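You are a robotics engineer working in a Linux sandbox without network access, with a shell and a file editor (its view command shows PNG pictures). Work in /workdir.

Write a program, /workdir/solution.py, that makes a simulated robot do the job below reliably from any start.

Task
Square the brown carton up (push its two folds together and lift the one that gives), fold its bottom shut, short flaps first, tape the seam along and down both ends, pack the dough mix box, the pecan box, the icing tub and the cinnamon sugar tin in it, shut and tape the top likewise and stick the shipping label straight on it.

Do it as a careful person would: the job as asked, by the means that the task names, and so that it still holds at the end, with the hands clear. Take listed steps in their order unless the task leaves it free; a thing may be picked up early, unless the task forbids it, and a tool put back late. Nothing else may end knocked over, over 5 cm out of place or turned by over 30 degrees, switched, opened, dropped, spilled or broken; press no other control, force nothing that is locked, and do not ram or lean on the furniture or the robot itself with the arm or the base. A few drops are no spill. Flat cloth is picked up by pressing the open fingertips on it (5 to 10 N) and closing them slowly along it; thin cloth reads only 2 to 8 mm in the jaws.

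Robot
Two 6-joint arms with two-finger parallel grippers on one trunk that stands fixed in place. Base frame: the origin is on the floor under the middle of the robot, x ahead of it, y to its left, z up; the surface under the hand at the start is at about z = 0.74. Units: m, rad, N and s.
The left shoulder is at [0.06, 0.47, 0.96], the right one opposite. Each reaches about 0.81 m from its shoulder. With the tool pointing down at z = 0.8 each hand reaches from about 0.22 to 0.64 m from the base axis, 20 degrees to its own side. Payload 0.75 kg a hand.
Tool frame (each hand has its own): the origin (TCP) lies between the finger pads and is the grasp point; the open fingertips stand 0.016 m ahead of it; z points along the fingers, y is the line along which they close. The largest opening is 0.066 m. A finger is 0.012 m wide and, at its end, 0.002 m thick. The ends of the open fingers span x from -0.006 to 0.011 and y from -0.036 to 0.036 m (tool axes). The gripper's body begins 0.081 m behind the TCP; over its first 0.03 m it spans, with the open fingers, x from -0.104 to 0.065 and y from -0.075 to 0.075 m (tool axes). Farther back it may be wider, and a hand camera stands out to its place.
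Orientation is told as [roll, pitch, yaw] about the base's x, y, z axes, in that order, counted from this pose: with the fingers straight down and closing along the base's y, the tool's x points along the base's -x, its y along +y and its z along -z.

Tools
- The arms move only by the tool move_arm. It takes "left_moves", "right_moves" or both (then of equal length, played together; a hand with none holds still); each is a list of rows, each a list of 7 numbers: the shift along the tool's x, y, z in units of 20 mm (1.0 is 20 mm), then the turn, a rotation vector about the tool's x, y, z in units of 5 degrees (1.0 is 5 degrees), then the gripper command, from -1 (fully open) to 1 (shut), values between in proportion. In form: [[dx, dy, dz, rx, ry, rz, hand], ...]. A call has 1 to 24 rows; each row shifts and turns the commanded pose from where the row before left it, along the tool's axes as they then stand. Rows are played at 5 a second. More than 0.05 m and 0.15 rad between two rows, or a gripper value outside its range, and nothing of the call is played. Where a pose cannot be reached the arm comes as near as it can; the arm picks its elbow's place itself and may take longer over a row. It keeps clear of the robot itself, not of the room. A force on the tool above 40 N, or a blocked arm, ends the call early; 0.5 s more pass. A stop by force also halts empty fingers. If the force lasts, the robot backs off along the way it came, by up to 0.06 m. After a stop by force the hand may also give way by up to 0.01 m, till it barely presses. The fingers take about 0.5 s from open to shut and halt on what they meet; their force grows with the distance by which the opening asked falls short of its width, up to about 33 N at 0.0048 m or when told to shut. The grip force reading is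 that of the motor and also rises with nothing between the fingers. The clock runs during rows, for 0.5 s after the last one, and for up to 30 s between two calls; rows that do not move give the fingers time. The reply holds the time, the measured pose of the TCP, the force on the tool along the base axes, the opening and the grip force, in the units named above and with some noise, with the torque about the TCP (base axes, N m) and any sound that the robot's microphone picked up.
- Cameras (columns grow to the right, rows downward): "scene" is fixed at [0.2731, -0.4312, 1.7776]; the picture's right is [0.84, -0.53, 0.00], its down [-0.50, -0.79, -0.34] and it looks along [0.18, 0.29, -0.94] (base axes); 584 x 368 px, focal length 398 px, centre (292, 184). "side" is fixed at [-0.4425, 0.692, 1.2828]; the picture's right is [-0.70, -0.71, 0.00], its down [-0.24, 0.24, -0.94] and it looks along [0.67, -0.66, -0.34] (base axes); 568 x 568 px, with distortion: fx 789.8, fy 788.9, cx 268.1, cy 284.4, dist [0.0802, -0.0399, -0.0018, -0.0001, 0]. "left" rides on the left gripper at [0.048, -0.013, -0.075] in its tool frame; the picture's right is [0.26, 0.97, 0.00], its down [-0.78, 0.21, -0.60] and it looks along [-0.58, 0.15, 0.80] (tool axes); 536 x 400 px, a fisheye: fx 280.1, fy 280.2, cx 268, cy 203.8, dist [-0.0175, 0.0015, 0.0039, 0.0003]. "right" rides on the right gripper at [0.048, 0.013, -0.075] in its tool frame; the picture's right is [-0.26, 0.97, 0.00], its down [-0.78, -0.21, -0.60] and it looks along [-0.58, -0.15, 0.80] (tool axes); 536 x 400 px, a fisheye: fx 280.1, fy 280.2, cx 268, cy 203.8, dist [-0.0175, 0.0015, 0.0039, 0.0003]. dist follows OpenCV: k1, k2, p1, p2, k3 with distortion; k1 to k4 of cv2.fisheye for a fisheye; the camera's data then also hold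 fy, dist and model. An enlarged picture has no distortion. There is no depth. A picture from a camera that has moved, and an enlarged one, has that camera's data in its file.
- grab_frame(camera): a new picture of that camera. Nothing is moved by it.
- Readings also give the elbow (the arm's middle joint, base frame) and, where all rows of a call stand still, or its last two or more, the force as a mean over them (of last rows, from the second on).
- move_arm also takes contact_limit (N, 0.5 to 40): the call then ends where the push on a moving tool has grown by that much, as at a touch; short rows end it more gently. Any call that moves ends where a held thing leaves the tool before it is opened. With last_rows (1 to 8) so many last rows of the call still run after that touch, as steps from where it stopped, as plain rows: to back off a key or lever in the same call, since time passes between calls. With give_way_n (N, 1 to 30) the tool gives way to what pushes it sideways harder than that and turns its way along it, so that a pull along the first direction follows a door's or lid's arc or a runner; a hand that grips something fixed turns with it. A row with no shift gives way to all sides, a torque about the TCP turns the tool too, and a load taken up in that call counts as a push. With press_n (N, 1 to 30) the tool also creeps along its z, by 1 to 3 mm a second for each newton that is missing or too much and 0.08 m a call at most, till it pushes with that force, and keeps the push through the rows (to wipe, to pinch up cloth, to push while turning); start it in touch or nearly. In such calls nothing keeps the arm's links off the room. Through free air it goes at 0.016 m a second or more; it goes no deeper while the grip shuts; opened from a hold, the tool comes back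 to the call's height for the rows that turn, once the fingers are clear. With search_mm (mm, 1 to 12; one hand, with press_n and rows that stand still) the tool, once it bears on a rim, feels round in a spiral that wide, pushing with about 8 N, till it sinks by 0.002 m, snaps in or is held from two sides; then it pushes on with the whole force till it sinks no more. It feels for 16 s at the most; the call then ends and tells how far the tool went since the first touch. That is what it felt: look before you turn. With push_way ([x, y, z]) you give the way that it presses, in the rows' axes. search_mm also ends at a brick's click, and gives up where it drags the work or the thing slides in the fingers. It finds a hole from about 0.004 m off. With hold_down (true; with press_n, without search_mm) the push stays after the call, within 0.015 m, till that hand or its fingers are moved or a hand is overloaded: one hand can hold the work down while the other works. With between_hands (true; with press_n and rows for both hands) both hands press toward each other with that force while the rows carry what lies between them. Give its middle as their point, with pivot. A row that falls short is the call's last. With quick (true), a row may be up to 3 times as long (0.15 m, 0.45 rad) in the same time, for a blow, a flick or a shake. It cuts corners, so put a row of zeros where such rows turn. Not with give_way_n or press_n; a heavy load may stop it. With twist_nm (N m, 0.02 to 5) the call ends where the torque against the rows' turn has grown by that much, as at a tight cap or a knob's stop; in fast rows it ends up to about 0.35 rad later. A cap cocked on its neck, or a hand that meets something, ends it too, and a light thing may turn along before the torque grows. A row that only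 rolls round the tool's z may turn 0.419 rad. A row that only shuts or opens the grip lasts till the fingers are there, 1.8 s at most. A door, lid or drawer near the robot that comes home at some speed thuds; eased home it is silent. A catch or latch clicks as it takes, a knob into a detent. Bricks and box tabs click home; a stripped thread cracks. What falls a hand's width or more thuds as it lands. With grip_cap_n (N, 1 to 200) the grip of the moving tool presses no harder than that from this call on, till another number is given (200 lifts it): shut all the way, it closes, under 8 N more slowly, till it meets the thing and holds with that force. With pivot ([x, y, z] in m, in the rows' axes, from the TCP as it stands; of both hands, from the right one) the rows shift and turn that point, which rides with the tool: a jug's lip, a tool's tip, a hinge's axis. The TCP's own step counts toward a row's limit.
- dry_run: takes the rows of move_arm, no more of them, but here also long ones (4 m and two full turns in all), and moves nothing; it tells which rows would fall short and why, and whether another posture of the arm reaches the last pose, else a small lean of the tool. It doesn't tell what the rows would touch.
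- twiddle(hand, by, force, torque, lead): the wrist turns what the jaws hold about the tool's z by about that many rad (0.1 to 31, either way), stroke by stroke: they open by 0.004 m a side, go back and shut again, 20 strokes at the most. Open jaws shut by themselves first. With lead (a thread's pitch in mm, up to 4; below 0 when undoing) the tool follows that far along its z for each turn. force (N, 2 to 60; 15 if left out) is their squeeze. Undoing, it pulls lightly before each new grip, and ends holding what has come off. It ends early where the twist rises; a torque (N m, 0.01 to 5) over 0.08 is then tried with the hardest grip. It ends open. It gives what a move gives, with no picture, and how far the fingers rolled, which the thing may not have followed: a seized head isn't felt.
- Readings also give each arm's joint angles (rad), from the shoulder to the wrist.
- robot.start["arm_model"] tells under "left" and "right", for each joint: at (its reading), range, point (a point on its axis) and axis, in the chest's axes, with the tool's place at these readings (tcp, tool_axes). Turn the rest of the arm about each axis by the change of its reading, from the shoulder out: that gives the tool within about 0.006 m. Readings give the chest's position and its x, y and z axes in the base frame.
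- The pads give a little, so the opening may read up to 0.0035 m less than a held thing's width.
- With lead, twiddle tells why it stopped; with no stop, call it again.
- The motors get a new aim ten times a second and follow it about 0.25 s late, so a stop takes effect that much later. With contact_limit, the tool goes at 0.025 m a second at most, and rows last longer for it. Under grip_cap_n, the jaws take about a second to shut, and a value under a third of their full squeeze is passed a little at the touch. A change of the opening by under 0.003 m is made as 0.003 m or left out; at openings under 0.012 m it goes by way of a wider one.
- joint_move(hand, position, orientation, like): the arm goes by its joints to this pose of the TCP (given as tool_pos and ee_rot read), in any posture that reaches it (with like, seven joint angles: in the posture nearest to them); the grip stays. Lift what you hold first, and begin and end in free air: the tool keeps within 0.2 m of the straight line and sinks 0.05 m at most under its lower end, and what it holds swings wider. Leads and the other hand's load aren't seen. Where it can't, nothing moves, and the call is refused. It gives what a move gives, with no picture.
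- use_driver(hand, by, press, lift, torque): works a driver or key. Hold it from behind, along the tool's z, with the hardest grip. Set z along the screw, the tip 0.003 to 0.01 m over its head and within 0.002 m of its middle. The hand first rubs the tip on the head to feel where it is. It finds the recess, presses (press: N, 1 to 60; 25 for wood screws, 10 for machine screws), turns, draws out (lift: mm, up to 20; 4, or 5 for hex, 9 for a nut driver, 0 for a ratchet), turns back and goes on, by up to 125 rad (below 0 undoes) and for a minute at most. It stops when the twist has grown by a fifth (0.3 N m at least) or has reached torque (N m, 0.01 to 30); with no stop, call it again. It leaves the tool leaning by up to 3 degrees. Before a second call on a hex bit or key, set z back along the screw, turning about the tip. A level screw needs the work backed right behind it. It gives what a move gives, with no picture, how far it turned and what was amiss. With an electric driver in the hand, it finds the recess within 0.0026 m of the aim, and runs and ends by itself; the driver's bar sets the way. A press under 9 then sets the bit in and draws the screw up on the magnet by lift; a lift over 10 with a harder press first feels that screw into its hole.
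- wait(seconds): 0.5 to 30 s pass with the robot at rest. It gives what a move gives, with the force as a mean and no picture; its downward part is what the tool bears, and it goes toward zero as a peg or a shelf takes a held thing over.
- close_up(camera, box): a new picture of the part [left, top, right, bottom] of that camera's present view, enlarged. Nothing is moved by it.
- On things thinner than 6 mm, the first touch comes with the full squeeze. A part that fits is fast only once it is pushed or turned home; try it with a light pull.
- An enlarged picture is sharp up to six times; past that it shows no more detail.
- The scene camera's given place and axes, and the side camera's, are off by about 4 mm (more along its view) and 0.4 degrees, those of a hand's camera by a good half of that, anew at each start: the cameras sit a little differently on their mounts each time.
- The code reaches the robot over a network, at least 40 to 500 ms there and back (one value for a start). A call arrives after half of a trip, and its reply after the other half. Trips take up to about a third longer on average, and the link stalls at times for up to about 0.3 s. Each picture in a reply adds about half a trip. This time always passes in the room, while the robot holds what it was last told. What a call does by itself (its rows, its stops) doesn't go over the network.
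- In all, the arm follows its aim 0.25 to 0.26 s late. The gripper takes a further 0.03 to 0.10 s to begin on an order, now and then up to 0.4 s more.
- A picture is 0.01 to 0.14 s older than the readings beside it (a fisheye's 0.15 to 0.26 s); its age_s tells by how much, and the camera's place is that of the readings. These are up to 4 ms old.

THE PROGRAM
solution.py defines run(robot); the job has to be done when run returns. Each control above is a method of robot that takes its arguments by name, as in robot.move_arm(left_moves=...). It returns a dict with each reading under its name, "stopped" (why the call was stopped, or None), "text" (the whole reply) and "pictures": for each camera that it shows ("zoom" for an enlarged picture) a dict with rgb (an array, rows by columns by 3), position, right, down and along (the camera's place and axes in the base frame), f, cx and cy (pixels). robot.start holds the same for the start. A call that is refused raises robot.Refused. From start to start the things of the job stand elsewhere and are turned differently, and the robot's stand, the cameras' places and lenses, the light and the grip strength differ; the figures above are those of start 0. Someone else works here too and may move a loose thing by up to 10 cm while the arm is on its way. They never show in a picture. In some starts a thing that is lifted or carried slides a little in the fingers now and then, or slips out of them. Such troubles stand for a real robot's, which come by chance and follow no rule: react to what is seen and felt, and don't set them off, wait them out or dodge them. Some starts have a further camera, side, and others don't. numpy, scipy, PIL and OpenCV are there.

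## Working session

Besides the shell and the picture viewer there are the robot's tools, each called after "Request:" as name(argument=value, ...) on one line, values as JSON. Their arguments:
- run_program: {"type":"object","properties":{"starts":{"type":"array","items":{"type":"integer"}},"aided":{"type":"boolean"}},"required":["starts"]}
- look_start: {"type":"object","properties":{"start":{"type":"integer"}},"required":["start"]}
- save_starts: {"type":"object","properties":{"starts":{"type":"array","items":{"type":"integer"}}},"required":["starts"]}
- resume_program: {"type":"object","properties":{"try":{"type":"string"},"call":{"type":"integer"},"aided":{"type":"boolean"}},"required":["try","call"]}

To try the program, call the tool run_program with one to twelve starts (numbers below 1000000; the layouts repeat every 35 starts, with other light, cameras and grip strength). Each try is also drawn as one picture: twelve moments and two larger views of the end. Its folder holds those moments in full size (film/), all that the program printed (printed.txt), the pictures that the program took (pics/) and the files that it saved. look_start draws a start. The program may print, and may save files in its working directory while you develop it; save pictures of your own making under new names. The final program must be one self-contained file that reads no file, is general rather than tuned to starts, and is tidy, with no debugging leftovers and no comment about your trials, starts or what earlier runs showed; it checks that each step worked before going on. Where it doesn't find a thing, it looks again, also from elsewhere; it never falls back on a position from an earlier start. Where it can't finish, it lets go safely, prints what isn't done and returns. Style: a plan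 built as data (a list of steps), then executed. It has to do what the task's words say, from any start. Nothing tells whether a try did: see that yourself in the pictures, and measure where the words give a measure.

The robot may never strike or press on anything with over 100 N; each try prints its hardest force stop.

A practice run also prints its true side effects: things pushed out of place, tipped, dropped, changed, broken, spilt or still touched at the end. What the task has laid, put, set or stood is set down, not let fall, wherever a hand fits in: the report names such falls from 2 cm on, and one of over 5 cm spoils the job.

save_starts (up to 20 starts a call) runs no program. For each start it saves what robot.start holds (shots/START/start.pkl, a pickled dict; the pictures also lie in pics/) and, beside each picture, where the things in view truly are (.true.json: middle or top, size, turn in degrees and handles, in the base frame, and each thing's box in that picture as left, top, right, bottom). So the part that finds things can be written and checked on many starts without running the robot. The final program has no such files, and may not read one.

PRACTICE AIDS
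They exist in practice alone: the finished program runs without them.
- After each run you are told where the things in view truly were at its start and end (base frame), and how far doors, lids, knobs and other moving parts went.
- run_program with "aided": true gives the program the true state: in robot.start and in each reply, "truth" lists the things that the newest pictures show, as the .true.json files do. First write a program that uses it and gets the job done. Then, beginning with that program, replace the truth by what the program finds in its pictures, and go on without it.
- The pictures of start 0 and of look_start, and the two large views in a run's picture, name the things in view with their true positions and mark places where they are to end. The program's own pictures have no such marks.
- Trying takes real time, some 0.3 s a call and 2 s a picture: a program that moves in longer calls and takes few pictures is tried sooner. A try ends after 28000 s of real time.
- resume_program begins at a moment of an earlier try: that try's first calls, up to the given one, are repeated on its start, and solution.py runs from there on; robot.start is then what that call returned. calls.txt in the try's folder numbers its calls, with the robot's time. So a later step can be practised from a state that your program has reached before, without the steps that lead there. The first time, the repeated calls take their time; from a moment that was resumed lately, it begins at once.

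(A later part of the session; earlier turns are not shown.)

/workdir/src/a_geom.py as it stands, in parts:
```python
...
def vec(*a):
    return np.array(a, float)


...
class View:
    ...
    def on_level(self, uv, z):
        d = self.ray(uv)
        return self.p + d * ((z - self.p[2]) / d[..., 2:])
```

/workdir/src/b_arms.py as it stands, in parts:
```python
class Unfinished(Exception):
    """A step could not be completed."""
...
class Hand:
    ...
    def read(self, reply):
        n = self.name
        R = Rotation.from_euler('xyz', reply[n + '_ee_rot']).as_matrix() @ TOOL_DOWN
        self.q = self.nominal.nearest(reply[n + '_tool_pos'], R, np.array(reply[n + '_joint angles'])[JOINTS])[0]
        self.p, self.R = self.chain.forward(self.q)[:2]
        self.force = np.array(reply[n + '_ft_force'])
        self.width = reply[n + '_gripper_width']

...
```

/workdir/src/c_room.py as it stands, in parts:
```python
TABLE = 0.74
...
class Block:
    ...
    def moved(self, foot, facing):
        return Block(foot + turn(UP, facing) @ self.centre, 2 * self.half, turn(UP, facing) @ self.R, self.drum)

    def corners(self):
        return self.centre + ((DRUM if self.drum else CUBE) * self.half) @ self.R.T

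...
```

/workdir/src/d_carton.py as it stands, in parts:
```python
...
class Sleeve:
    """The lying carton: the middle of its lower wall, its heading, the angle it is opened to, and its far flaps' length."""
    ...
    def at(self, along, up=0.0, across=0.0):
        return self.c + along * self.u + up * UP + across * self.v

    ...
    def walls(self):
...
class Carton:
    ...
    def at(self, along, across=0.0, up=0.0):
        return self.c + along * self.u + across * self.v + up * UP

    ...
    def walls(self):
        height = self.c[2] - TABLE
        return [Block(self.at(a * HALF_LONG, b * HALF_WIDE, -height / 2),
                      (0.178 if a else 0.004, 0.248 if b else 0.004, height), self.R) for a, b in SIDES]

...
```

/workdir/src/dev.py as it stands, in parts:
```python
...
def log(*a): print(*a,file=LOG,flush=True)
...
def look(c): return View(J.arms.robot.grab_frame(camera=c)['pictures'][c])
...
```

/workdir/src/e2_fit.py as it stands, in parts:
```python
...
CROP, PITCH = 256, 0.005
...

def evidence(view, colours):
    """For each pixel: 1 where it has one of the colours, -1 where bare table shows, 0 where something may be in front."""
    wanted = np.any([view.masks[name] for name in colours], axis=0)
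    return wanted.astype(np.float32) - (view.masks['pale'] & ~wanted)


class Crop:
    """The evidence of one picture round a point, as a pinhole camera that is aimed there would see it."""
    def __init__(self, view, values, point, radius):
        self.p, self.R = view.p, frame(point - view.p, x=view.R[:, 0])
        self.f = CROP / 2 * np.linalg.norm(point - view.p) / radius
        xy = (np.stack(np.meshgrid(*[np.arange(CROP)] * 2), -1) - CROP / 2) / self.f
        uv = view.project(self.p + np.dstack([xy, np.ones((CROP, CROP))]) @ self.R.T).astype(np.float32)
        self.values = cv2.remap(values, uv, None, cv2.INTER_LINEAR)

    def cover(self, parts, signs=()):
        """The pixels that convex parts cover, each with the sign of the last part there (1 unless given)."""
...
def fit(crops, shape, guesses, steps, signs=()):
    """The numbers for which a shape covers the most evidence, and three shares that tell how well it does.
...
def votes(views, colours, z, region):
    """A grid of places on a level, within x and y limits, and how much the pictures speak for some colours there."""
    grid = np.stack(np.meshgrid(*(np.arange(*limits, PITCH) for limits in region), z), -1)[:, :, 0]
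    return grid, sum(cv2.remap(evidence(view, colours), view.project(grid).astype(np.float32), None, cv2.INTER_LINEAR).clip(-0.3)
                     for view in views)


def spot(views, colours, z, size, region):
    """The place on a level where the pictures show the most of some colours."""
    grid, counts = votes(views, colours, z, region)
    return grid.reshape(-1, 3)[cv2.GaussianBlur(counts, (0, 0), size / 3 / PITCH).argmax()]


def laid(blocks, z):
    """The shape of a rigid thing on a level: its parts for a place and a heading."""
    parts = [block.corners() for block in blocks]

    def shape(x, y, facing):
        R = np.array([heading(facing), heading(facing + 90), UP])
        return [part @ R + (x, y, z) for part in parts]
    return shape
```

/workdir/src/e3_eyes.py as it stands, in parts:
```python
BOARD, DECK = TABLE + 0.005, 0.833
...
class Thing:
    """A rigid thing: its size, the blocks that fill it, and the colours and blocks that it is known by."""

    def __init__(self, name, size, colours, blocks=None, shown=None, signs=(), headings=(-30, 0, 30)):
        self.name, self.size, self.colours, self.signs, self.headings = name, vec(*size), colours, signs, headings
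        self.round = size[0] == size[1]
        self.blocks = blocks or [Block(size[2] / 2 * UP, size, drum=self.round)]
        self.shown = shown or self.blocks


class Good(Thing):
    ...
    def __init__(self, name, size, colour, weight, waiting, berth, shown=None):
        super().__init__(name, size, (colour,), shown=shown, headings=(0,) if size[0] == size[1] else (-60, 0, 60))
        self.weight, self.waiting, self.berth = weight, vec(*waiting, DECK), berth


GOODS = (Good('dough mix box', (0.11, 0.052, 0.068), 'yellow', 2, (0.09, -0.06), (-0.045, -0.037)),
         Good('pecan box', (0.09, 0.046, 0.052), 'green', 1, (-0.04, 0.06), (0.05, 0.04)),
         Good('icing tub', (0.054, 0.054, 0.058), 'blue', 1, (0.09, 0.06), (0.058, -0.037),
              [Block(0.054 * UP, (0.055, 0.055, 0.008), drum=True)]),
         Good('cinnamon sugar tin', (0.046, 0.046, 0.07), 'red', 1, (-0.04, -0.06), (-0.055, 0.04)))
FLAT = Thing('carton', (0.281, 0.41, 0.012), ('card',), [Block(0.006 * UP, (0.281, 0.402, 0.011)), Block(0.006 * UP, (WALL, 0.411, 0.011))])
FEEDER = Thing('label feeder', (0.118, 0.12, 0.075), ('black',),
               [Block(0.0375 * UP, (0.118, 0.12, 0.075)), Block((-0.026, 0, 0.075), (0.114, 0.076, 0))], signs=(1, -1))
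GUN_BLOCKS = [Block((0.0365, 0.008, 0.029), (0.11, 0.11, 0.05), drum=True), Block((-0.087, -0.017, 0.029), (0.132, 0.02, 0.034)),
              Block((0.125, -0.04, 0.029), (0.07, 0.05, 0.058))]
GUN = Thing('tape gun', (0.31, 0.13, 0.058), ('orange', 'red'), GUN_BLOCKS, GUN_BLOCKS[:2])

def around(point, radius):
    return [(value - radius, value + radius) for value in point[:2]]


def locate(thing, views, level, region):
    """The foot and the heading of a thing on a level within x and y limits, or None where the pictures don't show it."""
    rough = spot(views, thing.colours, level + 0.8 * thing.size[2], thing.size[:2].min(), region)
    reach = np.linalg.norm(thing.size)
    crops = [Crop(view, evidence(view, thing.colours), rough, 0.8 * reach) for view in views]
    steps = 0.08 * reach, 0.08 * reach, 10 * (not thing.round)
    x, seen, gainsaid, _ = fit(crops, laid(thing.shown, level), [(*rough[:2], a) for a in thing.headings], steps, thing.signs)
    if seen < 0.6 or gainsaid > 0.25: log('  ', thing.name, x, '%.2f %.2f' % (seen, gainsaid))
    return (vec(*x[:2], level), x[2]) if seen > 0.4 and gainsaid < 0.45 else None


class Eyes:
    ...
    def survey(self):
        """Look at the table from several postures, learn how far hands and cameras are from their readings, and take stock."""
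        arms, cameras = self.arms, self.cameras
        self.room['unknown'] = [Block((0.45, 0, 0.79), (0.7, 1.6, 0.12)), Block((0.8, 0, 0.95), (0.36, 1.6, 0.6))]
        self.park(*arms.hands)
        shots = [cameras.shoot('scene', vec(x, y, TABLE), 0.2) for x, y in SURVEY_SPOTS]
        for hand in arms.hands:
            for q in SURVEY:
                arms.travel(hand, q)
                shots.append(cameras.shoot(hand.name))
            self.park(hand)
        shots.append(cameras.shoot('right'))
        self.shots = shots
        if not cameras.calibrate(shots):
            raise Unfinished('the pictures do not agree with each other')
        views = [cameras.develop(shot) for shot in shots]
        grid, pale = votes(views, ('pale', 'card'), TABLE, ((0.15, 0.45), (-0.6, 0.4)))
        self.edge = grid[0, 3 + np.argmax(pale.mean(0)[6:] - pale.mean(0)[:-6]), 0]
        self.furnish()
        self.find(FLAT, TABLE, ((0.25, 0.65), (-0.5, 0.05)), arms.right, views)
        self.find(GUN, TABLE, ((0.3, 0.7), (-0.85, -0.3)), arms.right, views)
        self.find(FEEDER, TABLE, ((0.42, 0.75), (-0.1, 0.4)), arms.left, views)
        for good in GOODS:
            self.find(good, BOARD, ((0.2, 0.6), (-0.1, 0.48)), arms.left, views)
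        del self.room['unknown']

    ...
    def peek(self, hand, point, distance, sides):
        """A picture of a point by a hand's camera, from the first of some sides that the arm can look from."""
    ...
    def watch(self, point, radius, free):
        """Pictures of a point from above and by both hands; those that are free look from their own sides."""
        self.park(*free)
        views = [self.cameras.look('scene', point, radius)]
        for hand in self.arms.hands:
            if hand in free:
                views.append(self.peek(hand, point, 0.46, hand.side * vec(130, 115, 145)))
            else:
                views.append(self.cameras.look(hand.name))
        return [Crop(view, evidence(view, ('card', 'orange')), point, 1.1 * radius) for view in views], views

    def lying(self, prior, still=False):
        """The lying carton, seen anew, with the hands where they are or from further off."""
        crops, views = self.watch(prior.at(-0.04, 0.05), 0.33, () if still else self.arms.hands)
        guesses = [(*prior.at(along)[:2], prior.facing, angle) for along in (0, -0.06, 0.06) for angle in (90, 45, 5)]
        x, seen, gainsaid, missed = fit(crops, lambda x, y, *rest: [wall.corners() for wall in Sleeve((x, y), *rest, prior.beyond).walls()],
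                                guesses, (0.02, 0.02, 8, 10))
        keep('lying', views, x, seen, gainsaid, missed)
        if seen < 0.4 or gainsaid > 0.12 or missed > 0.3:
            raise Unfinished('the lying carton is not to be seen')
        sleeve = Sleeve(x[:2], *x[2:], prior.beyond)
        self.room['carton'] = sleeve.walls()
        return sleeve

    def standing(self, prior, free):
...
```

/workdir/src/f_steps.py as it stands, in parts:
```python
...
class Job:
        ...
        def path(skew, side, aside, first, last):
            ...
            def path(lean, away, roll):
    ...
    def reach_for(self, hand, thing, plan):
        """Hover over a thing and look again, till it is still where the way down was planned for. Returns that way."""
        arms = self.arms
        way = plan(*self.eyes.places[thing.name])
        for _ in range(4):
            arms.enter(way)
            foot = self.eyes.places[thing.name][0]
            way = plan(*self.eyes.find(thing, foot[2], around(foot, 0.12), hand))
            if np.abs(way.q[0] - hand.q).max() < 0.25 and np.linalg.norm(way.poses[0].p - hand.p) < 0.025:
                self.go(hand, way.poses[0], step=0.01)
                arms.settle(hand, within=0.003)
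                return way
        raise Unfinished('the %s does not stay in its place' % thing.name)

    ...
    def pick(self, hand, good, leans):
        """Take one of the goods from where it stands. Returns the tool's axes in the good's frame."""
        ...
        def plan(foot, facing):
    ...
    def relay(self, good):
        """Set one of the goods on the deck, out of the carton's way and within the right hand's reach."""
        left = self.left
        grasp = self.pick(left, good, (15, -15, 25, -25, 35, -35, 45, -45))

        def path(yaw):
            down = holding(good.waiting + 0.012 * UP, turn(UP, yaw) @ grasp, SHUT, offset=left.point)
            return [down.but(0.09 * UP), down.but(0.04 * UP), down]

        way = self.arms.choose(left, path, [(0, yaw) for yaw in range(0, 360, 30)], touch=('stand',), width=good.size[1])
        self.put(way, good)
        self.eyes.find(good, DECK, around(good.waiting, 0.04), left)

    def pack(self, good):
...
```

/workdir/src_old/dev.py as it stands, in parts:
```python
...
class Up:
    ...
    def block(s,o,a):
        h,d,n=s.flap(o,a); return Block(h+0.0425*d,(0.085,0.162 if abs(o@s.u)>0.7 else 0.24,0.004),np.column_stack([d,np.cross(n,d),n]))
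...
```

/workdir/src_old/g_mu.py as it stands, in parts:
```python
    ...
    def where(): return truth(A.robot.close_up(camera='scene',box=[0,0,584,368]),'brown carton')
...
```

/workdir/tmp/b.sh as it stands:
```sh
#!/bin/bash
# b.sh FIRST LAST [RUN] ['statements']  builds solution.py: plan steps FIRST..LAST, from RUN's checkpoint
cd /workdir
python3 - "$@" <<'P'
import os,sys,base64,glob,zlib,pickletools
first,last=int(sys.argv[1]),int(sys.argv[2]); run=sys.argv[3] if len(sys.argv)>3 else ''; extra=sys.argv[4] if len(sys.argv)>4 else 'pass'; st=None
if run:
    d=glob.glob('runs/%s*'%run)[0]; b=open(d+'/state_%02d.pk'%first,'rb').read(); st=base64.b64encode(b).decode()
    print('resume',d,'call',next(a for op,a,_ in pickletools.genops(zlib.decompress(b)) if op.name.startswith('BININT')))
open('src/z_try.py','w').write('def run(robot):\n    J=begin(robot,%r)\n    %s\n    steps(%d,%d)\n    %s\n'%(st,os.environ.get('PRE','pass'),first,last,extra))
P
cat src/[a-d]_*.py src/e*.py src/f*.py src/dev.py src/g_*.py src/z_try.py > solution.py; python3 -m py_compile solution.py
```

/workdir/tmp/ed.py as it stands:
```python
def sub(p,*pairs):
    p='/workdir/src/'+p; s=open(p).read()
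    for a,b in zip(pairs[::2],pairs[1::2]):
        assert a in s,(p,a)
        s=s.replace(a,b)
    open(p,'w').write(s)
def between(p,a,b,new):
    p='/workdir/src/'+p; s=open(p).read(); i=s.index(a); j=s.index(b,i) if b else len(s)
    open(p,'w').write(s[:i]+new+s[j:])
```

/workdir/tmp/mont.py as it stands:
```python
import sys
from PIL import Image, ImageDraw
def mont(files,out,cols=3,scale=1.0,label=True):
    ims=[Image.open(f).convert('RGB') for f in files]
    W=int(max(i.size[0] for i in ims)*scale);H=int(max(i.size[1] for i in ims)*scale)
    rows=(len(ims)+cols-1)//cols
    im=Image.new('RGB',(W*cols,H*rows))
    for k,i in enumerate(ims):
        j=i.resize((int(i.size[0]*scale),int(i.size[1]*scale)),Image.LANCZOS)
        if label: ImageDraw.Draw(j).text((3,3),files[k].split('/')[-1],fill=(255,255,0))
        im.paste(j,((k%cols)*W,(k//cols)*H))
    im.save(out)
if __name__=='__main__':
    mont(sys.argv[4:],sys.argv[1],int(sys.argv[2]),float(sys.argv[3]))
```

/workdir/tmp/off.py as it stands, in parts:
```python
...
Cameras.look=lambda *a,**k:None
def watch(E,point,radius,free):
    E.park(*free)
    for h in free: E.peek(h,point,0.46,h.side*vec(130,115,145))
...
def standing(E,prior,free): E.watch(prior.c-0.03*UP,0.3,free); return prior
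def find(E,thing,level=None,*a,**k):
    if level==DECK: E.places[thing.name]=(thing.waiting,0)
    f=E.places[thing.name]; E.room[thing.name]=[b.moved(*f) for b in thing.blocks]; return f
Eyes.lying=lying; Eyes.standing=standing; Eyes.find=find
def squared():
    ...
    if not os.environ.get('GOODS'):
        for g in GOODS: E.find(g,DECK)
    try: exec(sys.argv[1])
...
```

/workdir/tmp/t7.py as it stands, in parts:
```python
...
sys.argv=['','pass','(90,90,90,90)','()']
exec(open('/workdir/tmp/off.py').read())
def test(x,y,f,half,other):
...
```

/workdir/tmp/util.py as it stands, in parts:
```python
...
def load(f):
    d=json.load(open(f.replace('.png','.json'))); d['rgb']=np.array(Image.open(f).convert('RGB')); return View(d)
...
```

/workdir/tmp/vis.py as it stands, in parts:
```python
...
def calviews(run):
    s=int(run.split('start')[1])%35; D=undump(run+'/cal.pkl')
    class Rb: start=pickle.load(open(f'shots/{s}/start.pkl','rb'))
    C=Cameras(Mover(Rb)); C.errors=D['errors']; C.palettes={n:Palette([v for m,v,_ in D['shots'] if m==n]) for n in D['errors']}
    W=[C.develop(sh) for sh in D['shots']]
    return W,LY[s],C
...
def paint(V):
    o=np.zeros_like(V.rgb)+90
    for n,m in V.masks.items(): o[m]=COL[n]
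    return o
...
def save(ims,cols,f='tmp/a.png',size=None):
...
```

```bash
cd /workdir && cat > tmp/multi.sh <<'E'
#!/bin/bash
# multi.sh RUN [from-step] : logs of all starts of a run, from a step on (mishaps of earlier steps are kept)
cd /workdir; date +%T
for d in runs/$1_*; do echo "#### $d"; awk -v f=${2:-0} '/^== /{on=($2>=f)} on||/UNF|GAVE|failed/' $d/log.txt | sed 's/  */ /g; s/\[ /[/g' | cut -c1-${W:-170} | grep -v "${X:-^$}" | tail -${N:-60}; grep -A12 Traceback $d/printed.txt | tail -5; done
E
chmod +x tmp/multi.sh; tmp/multi.sh 098 5
```

```text
19:12:44
#### runs/098_start10
== 5 square the carton #187
 lying [0.45 -0.205 -37.1 0. ] [0.97 0.01 0.16] | true 
UNF #200 there is no room for the hands at the folds @ unfold:1168 plan_unfolding:1160
failed #202 |l e[-2 -1 0] F[-3 7 0] w66.0 |r e[0 0 0] F[5 -2 5] w66.0 
 lying [0.45 -0.205 -37.1 0.9 ] [0.96 0.02 0.16] | true 
UNF #219 there is no room for the hands at the folds @ unfold:1168 plan_unfolding:1160
failed #220 |r e[-1 0 0] F[3 -1 4] w66.0 
 lying [0.449 -0.206 -37.1 0.3 ] [0.97 0.01 0.16] | true 
UNF #237 there is no room for the hands at the folds @ unfold:1168 plan_unfolding:1160
failed #238 |r e[-1 0 0] F[4 -2 4] w66.0 
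 lying [0.45 -0.204 -36.86 0. ] [0.97 0.01 0.16] | true 
UNF #255 there is no room for the hands at the folds @ unfold:1168 plan_unfolding:1160
failed #256 |l e[-2 -1 0] F[-3 7 -1] w66.0 |r e[-2 1 -1] F[4 -2 4] w66.0 
GAVE UP square the carton
#### runs/098_start12
UNF #92 a move was stopped: stopped in row 5 (left hand): the held thing left the tool; the comman @ relay:1523 pick:1502 go:1098 move:1095
failed #94 |l e[0 0 0] F[2 -2 3] w0.0 BOX453,-168,742/y-105/t0
== 5 square the carton #206
 lying [0.409 -0.333 -14.4 183.4 ] [0.97 0.01 0.18] | true BOX453,-168,742/y-105/t0
UNF #219 there is no room for the hands at the folds @ unfold:1168 plan_unfolding:1160
failed #220 |l e[-1 -2 1] F[-2 3 1] w65.7 |r e[-1 -1 0] F[5 -3 4] w66.0 
 lying [0.409 -0.329 -14.88 185. ] [0.97 0.01 0.19] | true BOX453,-168,742/y-105/t0
UNF #236 there is no room for the hands at the folds @ unfold:1168 plan_unfolding:1160
failed #237 |l e[-2 -2 -2] F[-4 12 -4] w65.7 |r e[-1 0 0] F[-1 5 -5] w66.0 
 lying [0.409 -0.331 -14.64 185.3 ] [0.97 0.01 0.19] | true BOX453,-168,742/y-105/t0
UNF #255 there is no room for the hands at the folds @ unfold:1168 plan_unfolding:1160
failed #256 |l e[-1 -2 -1] F[-3 12 -4] w65.7 |r e[-1 1 0] F[0 2 -1] w66.0 
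 lying [0.409 -0.332 -14.64 185. ] [0.97 0.01 0.19] | true BOX453,-168,742/y-105/t0
UNF #274 there is no room for the hands at the folds @ unfold:1168 plan_unfolding:1160
failed #275 |l e[-2 -2 -1] F[-5 11 -3] w65.7 |r e[0 0 1] F[-2 4 -6] w66.0 
GAVE UP square the carton
#### runs/098_start13
== 5 square the carton #186
 lying [0.447 -0.147 14.04 -0.9 ] [0.97 0.01 0.23] | true BOX442,-150,742/y-77/t0
unfold l (-0.09,(0,0,0),55,45) m1.46 | r (-0.09,(0,0,0),20) m1.98
 lying [0.487 -0.313 14.04 180.9 ] [0.94 0.01 0.08] | true BOX442,-150,742/y-77/t0
UNF #207 there is no room for the hands at the folds @ unfold:1168 plan_unfolding:1160
failed #209 |l e[-2 0 -3] F[0 1 3] w66.0 |r e[2 -1 0] F[-8 1 0] w66.0 BOX442,-150,742/y-77/t0
 lying [0.489 -0.31 14.04 181.9 ] [0.97 0.01 0.2 ] | true BOX442,-150,742/y-77/t0
UNF #227 there is no room for the hands at the folds @ unfold:1168 plan_unfolding:1160
failed #228 |l e[-2 -1 -1] F[-1 8 1] w66.0 |r e[0 0 1] F[-4 5 -4] w66.0 
 lying [0.489 -0.31 14.04 182.5 ] [0.98 0.01 0.2 ] | true BOX442,-150,742/y-77/t0
UNF #246 there is no room for the hands at the folds @ unfold:1168 plan_unfolding:1160
failed #247 |l e[-1 -1 0] F[-2 8 1] w66.0 |r e[0 0 1] F[-3 5 -3] w66.0 
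 lying [0.489 -0.31 14.04 182.5 ] [0.97 0.01 0.2 ] | true BOX442,-150,742/y-77/t0
UNF #265 there is no room for the hands at the folds @ unfold:1168 plan_unfolding:1160
failed #266 |r e[0 0 1] F[-3 6 -3] w66.0 
GAVE UP square the carton
#### runs/098_start18
== 5 square the carton #190
 lying [0.441 -0.435 -3.74 181.9 ] [0.95 0.01 0.22] | true BOX449,-265,742/y-95/t0
UNF #204 there is no room for the hands at the folds @ unfold:1168 plan_unfolding:1160
failed #206 |l e[-2 0 -1] F[-3 10 -2] w66.0 |r e[-1 1 0] F[2 1 4] w66.0 BOX449,-265,742/y-95/t0
 lying [0.438 -0.433 -4.46 183.1 ] [0.95 0.01 0.19] | true BOX449,-265,742/y-95/t0
UNF #224 there is no room for the hands at the folds @ unfold:1168 plan_unfolding:1160
failed #225 |l e[0 -1 -1] F[-3 7 1] w66.0 |r e[0 0 0] F[-3 7 -4] w66.0 
 lying [0.438 -0.434 -4.46 181.9 ] [0.95 0.01 0.19] | true BOX449,-265,742/y-95/t0
UNF #244 there is no room for the hands at the folds @ unfold:1168 plan_unfolding:1160
failed #245 |l e[0 0 -2] F[-4 11 0] w66.0 |r e[-1 -1 1] F[-2 8 -4] w66.0 
 lying [0.438 -0.434 -3.98 181.9 ] [0.94 0.01 0.19] | true BOX449,-265,742/y-95/t0
UNF #264 there is no room for the hands at the folds @ unfold:1168 plan_unfolding:1160
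failed #265 |r e[-1 0 1] F[-1 3 -1] w66.0 
GAVE UP square the carton
#### runs/098_start22
UNF #124 the left arm refuses every route @ relay:1531 find:963 peek:952 enter:542 travel:535
failed #126 |l e[-2 1 -1] F[0 -2 2] w63.5 BOX421,-211,742/y-68/t0
UNF #148 the dough mix box is not to be seen @ relay:1523 pick:1491 reach_for:1464 find:966
failed #149 |l e[-1 0 0] F[-1 14 -1] w63.5 |r e[-3 0 4] F[-2 0 -2] w66.0 
UNF #170 the dough mix box is not to be seen @ relay:1523 pick:1491 reach_for:1464 find:966
failed #171 |r e[-3 0 5] F[0 -1 0] w66.0 
UNF #192 the dough mix box is not to be seen @ relay:1523 pick:1491 reach_for:1464 find:966
failed #193 |l e[-1 0 -1] F[-2 14 0] w63.5 |r e[-3 0 5] F[0 1 0] w66.0 
GAVE UP set the dough mix box aside
#### runs/098_start31
UNF #91 a move was stopped: stopped in row 7 (left hand): the held thing left the tool; the comman @ relay:1523 pick:1502 go:1098 move:1095
failed #93 |l e[0 0 0] F[-5 2 -1] w0.0 BOX495,-218,742/y-68/t0
UNF #132 the left hand has no free way within its reach @ relay:1531 find:963 peek:952 choose:1784 choose:490
failed #133 |l e[0 0 0] F[-6 -12 1] w63.6 |r e[-1 0 5] F[-1 0 0] w65.9 
UNF #155 the dough mix box is not to be seen @ relay:1523 pick:1491 reach_for:1464 find:966
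failed #156 |l e[-1 0 -1] F[-1 13 0] w63.6 |r e[-2 0 6] F[1 2 0] w65.9 
UNF #176 the dough mix box is not to be seen @ relay:1523 pick:1491 reach_for:1464 find:966
failed #177 |r e[-2 0 6] F[2 0 -2] w65.9 
GAVE UP set the dough mix box aside
```

```bash
cd /workdir && for s in 22 31; do grep -A5 "== 1" runs/098_start$s/log.txt | cut -c1-120; done; grep -h -E "^   (dough|pecan|icing|cinn|label|tape|carton)" runs/098_start1*/log.txt | head -20; ls runs/098_start22/pics | sed -n '18,30p' | tr '\n' ' '; python3 tmp/mont.py tmp/a.png 2 1 $(ls runs/098_start22/pics/*.png | sed -n '23,24p') $(ls runs/098_start31/pics/*left.png | sed -n '9,10p')
```

```text
== 1 set the dough mix box aside #81
   dough mix box [  0.1203  -0.0547 -23.8   ] 0.32 0.09
UNF #124 the left arm refuses every route @ relay:1531 find:963 peek:952 enter:542 travel:535
failed #126 |l e[-2  1 -1] F[ 0 -2  2] w63.5   BOX421,-211,742/y-68/t0
   dough mix box [  0.192    0.2439 -60.    ] 0.00 0.00
   dough mix box [ 0.4089  0.3728 20.    ] 0.00 0.00
== 1 set the dough mix box aside #81
UNF #91 a move was stopped: stopped in row 7 (left hand): the held thing left the tool; the comman @ relay:1523 pick:150
failed #93 |l e[0 0 0] F[-5  2 -1] w0.0   BOX495,-218,742/y-68/t0
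   dough mix box [  0.1174  -0.0438 -10.    ] 0.33 0.24
   dough mix box [   0.0165   -0.0256 -120.    ] 0.23 0.01
   dough mix box [   0.0274   -0.007  -120.3   ] 0.23 0.01
   label feeder [  0.4237   0.4798 -40.    ] 0.56 0.10
   dough mix box [ 0.107  -0.0328 56.2   ] 0.53 0.11
   pecan box [ -0.0236   0.06   -33.8   ] 0.46 0.20
   icing tub [0.0909 0.0605 0.    ] 0.80 0.28
   dough mix box [0.3896 0.2683 5.7   ] 0.86 0.26
   label feeder [  0.4972  -0.17   -48.7   ] 0.47 0.40
019_left.png 027_left.json 027_left.png 034_left.json 034_left.png 040_left.json 040_left.png 048_left.json 048_left.png 057_right.json 057_right.png 063_right.json 063_right.png 
```

View /workdir/tmp/a.png

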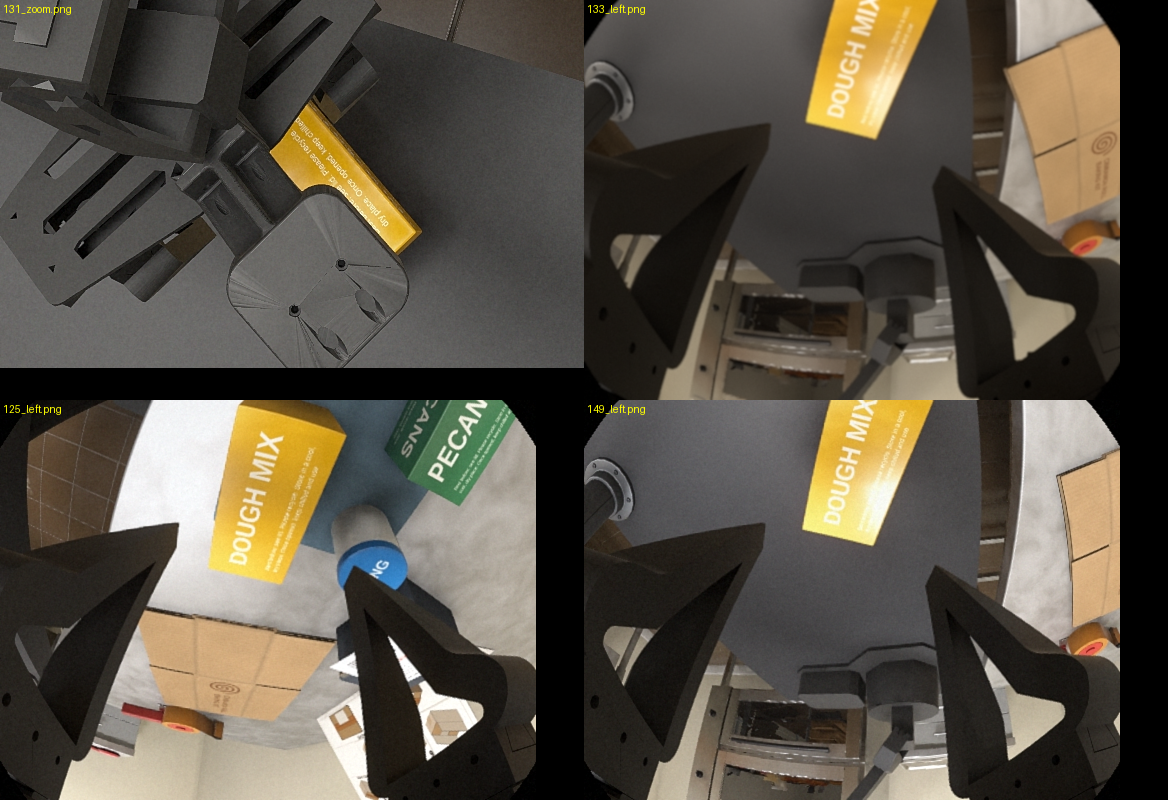

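```bash
cd /workdir && ls runs/*/cal.pkl | tr '\n' ' '; cat tmp/inv.py | head -30; grep -l "label feeder \[" runs/098*/log.txt
```

```text
runs/089_start16/cal.pkl runs/089_start24/cal.pkl runs/090_start16/cal.pkl runs/090_start24/cal.pkl runs/091_start24/cal.pkl runs/095_start24/cal.pkl runs/095_start3/cal.pkl runs/098_start10/cal.pkl runs/098_start12/cal.pkl runs/098_start13/cal.pkl runs/098_start18/cal.pkl runs/098_start22/cal.pkl runs/098_start31/cal.pkl exec(open('/workdir/tmp/vis.py').read())
INV={}
for s in range(35):
    S=pickle.load(open(f'shots/{s}/start.pkl','rb')); W=[]
    for n in ('scene','side'):
        if n in S['pictures']:
            V=View(S['pictures'][n]); V.masks=Palette([V]).sort(V.rgb); W.append(V)
    T=LY[s]; T={t['name']:t for t in T} if isinstance(T,list) else T; P={}
    for th,lev,reg in [(FLAT,TABLE,((.25,.65),(-.5,.05))),(FEEDER,TABLE,((.45,.75),(-.1,.4))),(GUN,TABLE,((.3,.7),(-.85,-.3)))]+[(g,BOARD,((.2,.6),(-.1,.48))) for g in GOODS]:
        t=T.get('brown carton' if th is FLAT else th.name)
        if th is FEEDER and not t and 'shipping label' in T:
            t=dict(T['shipping label']); t['centre']=np.array(t['centre'])+0.026*heading(t['yaw']+90)
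        if t:
            f=t['yaw']+(90 if th in (FLAT,FEEDER) else 0); P[th.name]=(vec(*t['centre'][:2],lev)-(th is FLAT)*0.085*heading(f+90),f)
        else:
            P[th.name]=locate(th,W,lev,reg) or locate(th,W[:1],lev,reg)
    grid,pale=votes(W[:1],('pale','card'),TABLE,((0.15,0.45),(-0.6,0.4))); P['edge']=grid[0,3+np.argmax(pale.mean(0)[6:]-pale.mean(0)[:-6]),0]
    INV[s]=P; c,f=P['carton']; u,v=heading(f+90),heading(f); o=''
    for th in (GUN,FEEDER,*GOODS):
        if P[th.name] is None: o+=' NO '+th.name; continue
        pts=np.concatenate([b.moved(*P[th.name]).corners() for b in th.blocks[:1]])-c; gap=np.abs(pts@u).min()-0.205
        if gap<0.075: o+=' %s %d(%d..%d)'%(th.name[:4],gap*1000,(pts@v).min()*1000,(pts@v).max()*1000)
    print(s,'e%.2f'%P['edge'],np.round(c[:2],2),round(f),o)
pickle.dump(INV,open('tmp/inv.pkl','wb'))
runs/098_start10/log.txt
runs/098_start18/log.txt
```

```bash
cd /workdir && cat > tmp/t9.py <<'E'
exec(open('/workdir/tmp/vis.py').read())
ims=[]
for r in ('098_start10','098_start18','098_start31'):
    W,T,C=calviews('runs/'+r)
    g,c=votes(W,('black',),TABLE+0.06,((0.3,0.85),(-0.25,0.55)))
    ims.append(cv2.resize(np.dstack([np.clip(c*25+100,0,255).astype(np.uint8)]*3),(220,320)))
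    ims.append(cv2.resize(paint(W[1]),(400,320)))
    ims.append(cv2.resize(W[1].rgb,(400,320)))
    print(r,locate(FEEDER,W,TABLE,((0.42, 0.75), (-0.1, 0.4))), spot(W,('black',),TABLE+0.06,0.118,((0.42, 0.75), (-0.1, 0.4))))
Image.fromarray(np.vstack([np.hstack(ims[k:k+3]) for k in (0,3,6)])).save('tmp/a.png')
E
python3 tmp/t9.py
```

```text
098_start10 (array([0.4237, 0.4798, 0.74  ]), np.float64(-40.0)) [0.42  0.395 0.8  ]
098_start18 (array([ 0.4972, -0.17  ,  0.74  ]), np.float64(-48.7)) [ 0.57 -0.1   0.8 ]
098_start31 (array([0.6143, 0.0218, 0.74  ]), np.float64(3.7)) [ 0.605 -0.045  0.8  ]
```

View /workdir/tmp/a.png

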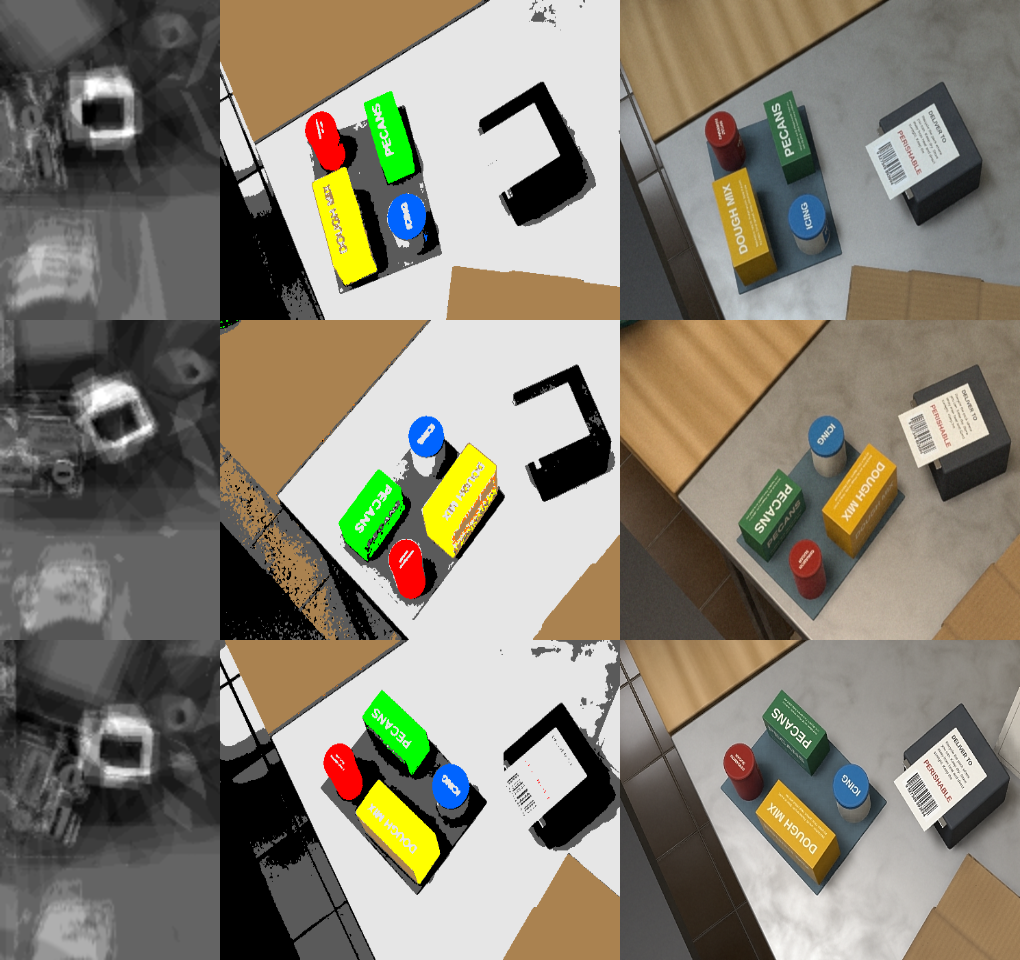

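```bash
cd /workdir && cat > tmp/e.py <<'E'
exec(open('/workdir/tmp/ed.py').read())
between('e2_fit.py','def spot(','def laid(','''def spot(views, colours, z, radius, hole, region):
    """The place on a level where the pictures show the most of some colours, in a ring or a disc."""
    grid, counts = votes(views, colours, z, [(low - radius, high + radius) for low, high in region])
    n = int(radius / PITCH)
    r = PITCH * np.hypot(*np.mgrid[-n:n + 1, -n:n + 1])
    score = cv2.filter2D(counts, -1, np.where(r < hole, -1.0, r < radius))[n:-n, n:-n]
    return grid[n:-n, n:-n].reshape(-1, 3)[cv2.GaussianBlur(score, (0, 0), 1 + n / 4).argmax()]


''')
sub('e2_fit.py','''def evidence(view, colours):
    """For each pixel: 1 where it has one of the colours, -1 where bare table shows, 0 where something may be in front."""
    wanted = np.any([view.masks[name] for name in colours], axis=0)
    return wanted.astype(np.float32) - (view.masks['pale'] & ~wanted)
''','''def evidence(view, colours):
    """For each pixel: 1 where it has one of the colours, -1 where bare ground shows, 0 where something may be in front."""
    wanted = np.any([view.masks[name] for name in colours], axis=0)
    bare = view.masks['pale'] | view.masks['black'] & (view.fish and 'card' not in colours)
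    return wanted.astype(np.float32) - (bare & ~wanted)
''','''        self.values = cv2.remap(values, uv, None, cv2.INTER_LINEAR)
''','''        self.values = cv2.remap(values, uv, None, cv2.INTER_LINEAR)
        self.ground = view.on_level(uv, TABLE)
''')
sub('e3_eyes.py','spot(views, thing.colours, level + 0.8 * thing.size[2], thing.size[:2].min(), region)','spot(views, thing.colours, level + 0.8 * thing.size[2], 0.58 * thing.size[:2].min(), 0.032 * (-1 in thing.signs), region)',
'''        return [Crop(view, evidence(view, ('card', 'orange')), point, 1.1 * radius) for view in views], views
''','''        crops = [Crop(view, evidence(view, ('card', 'orange')), point, 1.1 * radius) for view in views]
        for crop in crops:
            crop.values[(crop.ground[..., 1] > 0.2) & (crop.values > 0)] = 0
        return crops, views
''','''fit(crops, lambda x, y, *rest: [wall.corners() for wall in Sleeve((x, y), *rest, prior.beyond).walls()],
                                guesses, (0.02, 0.02, 8, 10))''','''fit(crops, lambda *x: [wall.corners() for wall in sleeve(*x).walls()], guesses, (0.02, 0.02, 8, 10))''',
'''        guesses = [(*prior.at(along)''','''
        def sleeve(x, y, facing, angle):
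            return Sleeve((x, y), facing, np.clip(angle, 1, 140), prior.beyond)

        guesses = [(*prior.at(along)''',
'''        sleeve = Sleeve(x[:2], *x[2:], prior.beyond)
        self.room['carton'] = sleeve.walls()
        return sleeve
''','''        self.room['carton'] = sleeve(*x).walls()
        return sleeve(*x)
''')
between('e3_eyes.py','    def find(','    def watch(','''    def find(self, thing, hand, *grounds, views=None):
        """Locate a thing on the first of some grounds that shows it; where none does, a hand looks from elsewhere."""
        for side in (None, 180, 180 - 50 * hand.side, 180 + 50 * hand.side):
            for level, region in grounds:
                middle, radius = vec(*np.mean(region, axis=1), level), np.ptp(region, axis=1).max() / 2 + thing.size.max() / 2
                try:
                    near = self.cameras.look(hand.name) if side is None and not views else side and self.peek(
                        hand, middle, 0.32, (side, side + 25, side - 25, 90 * hand.side))
                except Unfinished:
                    continue
                found = locate(thing, [near, self.cameras.look('scene', middle, radius)] if near else views, level, region)
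                if found:
                    return self.note(thing, *found)
        raise Unfinished('the %s is not to be seen' % thing.name)

    def note(self, thing, foot, facing):
        self.places[thing.name] = foot, facing
        self.room[thing.name] = [block.moved(foot, facing) for block in thing.blocks]
        return foot, facing

    def again(self, thing, hand):
        """Locate a thing where it was last seen, or else anywhere that it may have got to."""
        foot = self.places[thing.name][0]
        return self.find(thing, hand, (foot[2], around(foot, 0.12)), *thing.grounds)

''')
sub('e3_eyes.py','''        self.find(FLAT, TABLE, ((0.25, 0.65), (-0.5, 0.05)), arms.right, views)
        self.find(GUN, TABLE, ((0.3, 0.7), (-0.85, -0.3)), arms.right, views)
        self.find(FEEDER, TABLE, ((0.42, 0.75), (-0.1, 0.4)), arms.left, views)
        for good in GOODS:
            self.find(good, BOARD, ((0.2, 0.6), (-0.1, 0.48)), arms.left, views)
''','''        for thing in (FLAT, GUN, FEEDER, *GOODS):
            self.find(thing, arms.right if thing in (FLAT, GUN) else arms.left, *thing.grounds, views=views)
''','''    """A rigid thing: its size, the blocks that fill it, and the colours and blocks that it is known by."""

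    def __init__(self, name, size, colours, blocks=None, shown=None, signs=(), headings=(-30, 0, 30)):
        self.name, self.size, self.colours, self.signs, self.headings = name, vec(*size), colours, signs, headings
''','''    """A rigid thing: its size, where it may be, the blocks that fill it, and the colours and blocks that it is known by."""

    def __init__(self, name, size, colours, grounds, blocks=None, shown=None, signs=(), headings=(-30, 0, 30)):
        self.name, self.size, self.colours, self.grounds = name, vec(*size), colours, grounds
        self.signs, self.headings = signs, headings
''','''super().__init__(name, size, (colour,), shown=shown,''','''grounds = (BOARD, ((0.2, 0.6), (-0.1, 0.48))), (DECK, ((-0.12, 0.17), (-0.2, 0.2)))
        super().__init__(name, size, (colour,), grounds, shown=shown,''',
"('card',), [Block","('card',), [(TABLE, ((0.25, 0.65), (-0.5, 0.05)))],\n             [Block",
"('black',),\n","('black',), [(TABLE, ((0.42, 0.75), (-0.1, 0.4)))],\n",
"('orange', 'red'), GUN_BLOCKS,","('orange', 'red'), [(TABLE, ((0.3, 0.7), (-0.85, -0.3)))], GUN_BLOCKS,",
"seen > 0.4 and gainsaid < 0.45","seen > 0.4 and gainsaid < 0.35")
sub('f_steps.py','''            foot = self.eyes.places[thing.name][0]
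            way = plan(*self.eyes.find(thing, foot[2], around(foot, 0.12), hand))
''','''            way = plan(*self.eyes.again(thing, hand))
''','''        self.eyes.find(good, DECK, around(good.waiting, 0.04), left)
''','''        self.eyes.note(good, good.waiting, way.option[0])
''','''        left = self.left
        grasp = self.pick(''','''        left = self.left
        if self.eyes.places[good.name][0][2] == DECK:
            return
        grasp = self.pick(''')
s=open('/workdir/tmp/off.py').read()
i=s.index("def find(E"); j=s.index("Eyes.lying=")
s=s[:i]+"def find(E,thing,*a,**k): return E.note(thing,*E.places[thing.name])\n"+s[j:]
s=s.replace("E.find(g,DECK)","E.note(g,g.waiting,60)")
open('/workdir/tmp/off.py','w').write(s)
E
python3 tmp/e.py && tmp/b.sh 0 6 && cat > tmp/t9.py <<'E'
exec(open('/workdir/tmp/vis.py').read())
for f in sorted(glob.glob('runs/09[5-9]*/cal.pkl')+glob.glob('runs/1*/cal.pkl')):
    r=os.path.dirname(f); W,T,C=calviews(r); T={t['name']:t for t in T} if isinstance(T,list) else T; o=''
    for th in (FLAT,GUN,FEEDER,*GOODS):
        R=[]; log=lambda *a: R.append(a[-1])
        x=locate(th,W,*th.grounds[0]); t=T.get(th.name)
        o+=' %s %s%s'%(th.name[:3],'NONE' if x is None else np.round((x[0][:2]-t['centre'][:2])*1000).astype(int) if t else np.round(x[0][:2],2),R or '')
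    print(r[5:],o)
E
python3 tmp/t9.py
```

```text
095_start24  car [ 0.38 -0.1 ] tap [ 0.48 -0.49] lab [0.55 0.17] dou [3 1] pec [3 0] ici [ 2 -3] cin [1 0]
095_start3  car [ 0.45 -0.17] tap [ 0.47 -0.46] lab [-4 -5] dou [-4 -3] pec [-5 -3] ici [-3 -4] cin [-5 -3]
098_start10  car [ 0.4  -0.27] tap [ 0.43 -0.67] lab [0.43 0.48]['0.57 0.10'] dou [ 1 -4] pec [ 2 -6] ici [ 1 -5] cin [ 2 -4]
098_start12  car [ 0.43 -0.25] tap [ 0.46 -0.61] lab [-7  1] dou [-6  0] pec [-5  1] ici [-6 -1] cin [-6  0]
098_start13  car [ 0.47 -0.23] tap [ 0.52 -0.52] lab [1 5] dou [-1  4]['0.86 0.27'] pec [0 6] ici [1 4] cin [0 6]
098_start18  car [ 0.44 -0.35] tap [ 0.51 -0.67] lab [ 0.6  -0.01] dou [-1  1] pec [-1  0] ici [0 0] cin [-2  1]
098_start22  car [ 0.45 -0.29] tap [ 0.51 -0.63] lab [0.6  0.07] dou [-4 -1] pec [-5 -3] ici [-4 -1] cin [-7 -3]
098_start31  car [ 0.53 -0.3 ] tap [ 0.51 -0.62] lab [ 7 -4] dou [ 6 -1] pec [ 8 -3] ici [ 6 -2] cin [ 7 -2]
```

```bash
cd /workdir && sed -i 's/np.where(r < hole, -1.0, r < radius)/np.where(r < hole, -3.0, r < radius)/' src/e2_fit.py && sed -i 's/((0.42, 0.75), (-0.1, 0.4))/((0.42, 0.75), (-0.12, 0.35))/' src/e3_eyes.py && tmp/b.sh 0 6 && python3 tmp/t9.py | cut -c1-90; python3 -c "
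import pickle,numpy as np
I=pickle.load(open('tmp/inv.pkl','rb')); f=np.array([[*I[s]['label feeder'][0][:2],I[s]['label feeder'][1],I[s]['edge'],I[s]['carton'][0][0]-I[s]['edge']] for s in I]); print(f.min(0),f.max(0))"; tmp/b.sh 5 6 098_start13
```

```text
095_start24  car [ 0.38 -0.1 ] tap [ 0.48 -0.49] lab [0.55 0.17] dou [3 1] pec [3 0] ici [
095_start3  car [ 0.45 -0.17] tap [ 0.47 -0.46] lab [-3 -5] dou [-4 -3] pec [-5 -3] ici [-
098_start10  car [ 0.4  -0.27] tap [ 0.43 -0.67] lab [0.57 0.03] dou [ 1 -4] pec [ 2 -6] i
098_start12  car [ 0.43 -0.25] tap [ 0.46 -0.61] lab [-6  0] dou [-6  0] pec [-5  1] ici [
098_start13  car [ 0.47 -0.23] tap [ 0.52 -0.52] lab [1 5] dou [-1  4]['0.86 0.27'] pec [0
098_start18  car [ 0.44 -0.35] tap [ 0.51 -0.67] lab [ 0.6  -0.01] dou [-1  1] pec [-1  0]
098_start22  car [ 0.45 -0.29] tap [ 0.51 -0.63] lab [0.6  0.07] dou [-4 -1] pec [-5 -3] i
098_start31  car [ 0.53 -0.3 ] tap [ 0.51 -0.62] lab [ 6 -4] dou [ 6 -1] pec [ 8 -3] ici [
[ 5.35000000e-01 -9.39764982e-03 -3.40000000e+01  2.00000000e-01
  1.51033543e-01] [ 0.67090106  0.27516657 34.          0.375       0.26184156]
resume runs/098_start13 call 186
```

Request:
resume_program(try="098_start13", call=186, aided=true)

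```text
start 13: the program ran to its end; ended at 504 s after 156 calls; force stops 0; side effects: kit mix is still touched; kit pecans is still touched; kit icing is still touched; kit sugar is still touched; picture: runs/099_start13/film.png
truly, at the start (base frame, m): brown carton middle [0.442, -0.15, 0.742], turned -77.0 degrees; dough mix box middle [0.39, 0.265, 0.779], turned 5.0 degrees; brown carton inside top [0.394, -0.161, 0.828], turned -77.0 degrees; pecan box middle [0.489, 0.177, 0.771], turned 5.0 degrees; icing tub middle [0.369, 0.174, 0.774], turned 2.0 degrees; cinnamon sugar tin middle [0.505, 0.27, 0.78], turned 2.0 degrees; shipping label middle [0.599, 0.118, 0.815], turned -87.0 degrees; packing board middle [0.435, 0.221, 0.742], turned 2.0 degrees; brown carton left bottom flap middle [0.342, -0.138, 0.749], turned to 0.0 degrees (shut 90.0, open 0.0); brown carton front bottom flap middle [0.346, -0.173, 0.742], turned to 0.0 degrees (shut 90.0, open 0.0); brown carton left wall middle [0.434, -0.116, 0.749], turned to 2.0 degrees (shut 90.0, open 0.0); label feeder middle [0.625, 0.119, 0.777], turned -87.0 degrees; brown carton back bottom flap middle [0.385, -0.338, 0.752], turned to 0.0 degrees (shut 90.0, open 0.0); brown carton left top flap middle [0.526, -0.094, 0.749], turned to 0.0 degrees (shut 90.0, open 0.0); brown carton front top flap middle [0.538, -0.127, 0.742], turned to 0.0 degrees (shut 90.0, open 0.0); brown carton back wall middle [0.481, -0.315, 0.752], turned to 178.0 degrees (shut 90.0, open 0.0)
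truly, at the end (base frame, m): brown carton middle [0.331, -0.233, 0.881], turned -44.0 degrees; dough mix box middle [0.09, -0.057, 0.867], turned -60.0 degrees; brown carton inside top [0.391, -0.171, 0.931], turned -44.0 degrees; pecan box middle [-0.042, 0.062, 0.859], turned -90.0 degrees; icing tub middle [0.087, 0.061, 0.862], turned -58.0 degrees; cinnamon sugar tin middle [-0.043, -0.058, 0.868], turned -118.0 degrees; shipping label middle [0.599, 0.118, 0.815], turned -87.0 degrees; brown carton left bottom flap middle [0.305, -0.086, 0.976], turned to 1.1 degrees (shut 90.0, open 0.0); brown carton front bottom flap middle [0.331, -0.233, 0.98], turned to 0.5 degrees (shut 90.0, open 0.0); brown carton left wall middle [0.304, -0.086, 0.881], turned to 90.0 degrees (shut 90.0, open 0.0); brown carton back bottom flap middle [0.454, -0.108, 0.98], turned to -2.9 degrees (shut 90.0, open 0.0); brown carton right bottom flap middle [0.479, -0.257, 0.976], turned to -1.2 degrees (shut 90.0, open 0.0); brown carton back wall middle [0.452, -0.109, 0.881], turned to 90.0 degrees (shut 90.0, open 0.0); brown carton left top flap middle [0.304, -0.086, 0.787], turned to -0.0 degrees (shut 90.0, open 0.0); brown carton right wall middle [0.478, -0.256, 0.881], turned to 90.0 degrees (shut 90.0, open 0.0); brown carton front top flap middle [0.331, -0.233, 0.783], turned to 1.2 degrees (shut 90.0, open 0.0)
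truly, parts that move: brown carton left bottom flap turns from 90 (shut) to 0 (open) degrees: 0 at the start, 0 to 3.8 on the way, 1.1 at the end; brown carton front bottom flap turns from 90 (shut) to 0 (open) degrees: 0 at the start, 0 to 1.7 on the way, 0.5 at the end; brown carton left wall turns from 90 (shut) to 0 (open) degrees: 2 at the start, 2 to 135 on the way, 90 at the end; brown carton back bottom flap turns from 90 (shut) to 0 (open) degrees: 0 at the start, -15.3 to 0.4 on the way, -2.9 at the end; brown carton left top flap turns from 90 (shut) to 0 (open) degrees: 0 at the start, 0 to 0 on the way, -0 at the end; brown carton front top flap turns from 90 (shut) to 0 (open) degrees: 0 at the start, 0 to 1.2 on the way, 1.2 at the end; brown carton back wall turns from 90 (shut) to 0 (open) degrees: 178 at the start, 45 to 178 on the way, 90 at the end; brown carton right bottom flap turns from 90 (shut) to 0 (open) degrees: -0 at the start, -1.6 to 1.8 on the way, -1.2 at the end
```

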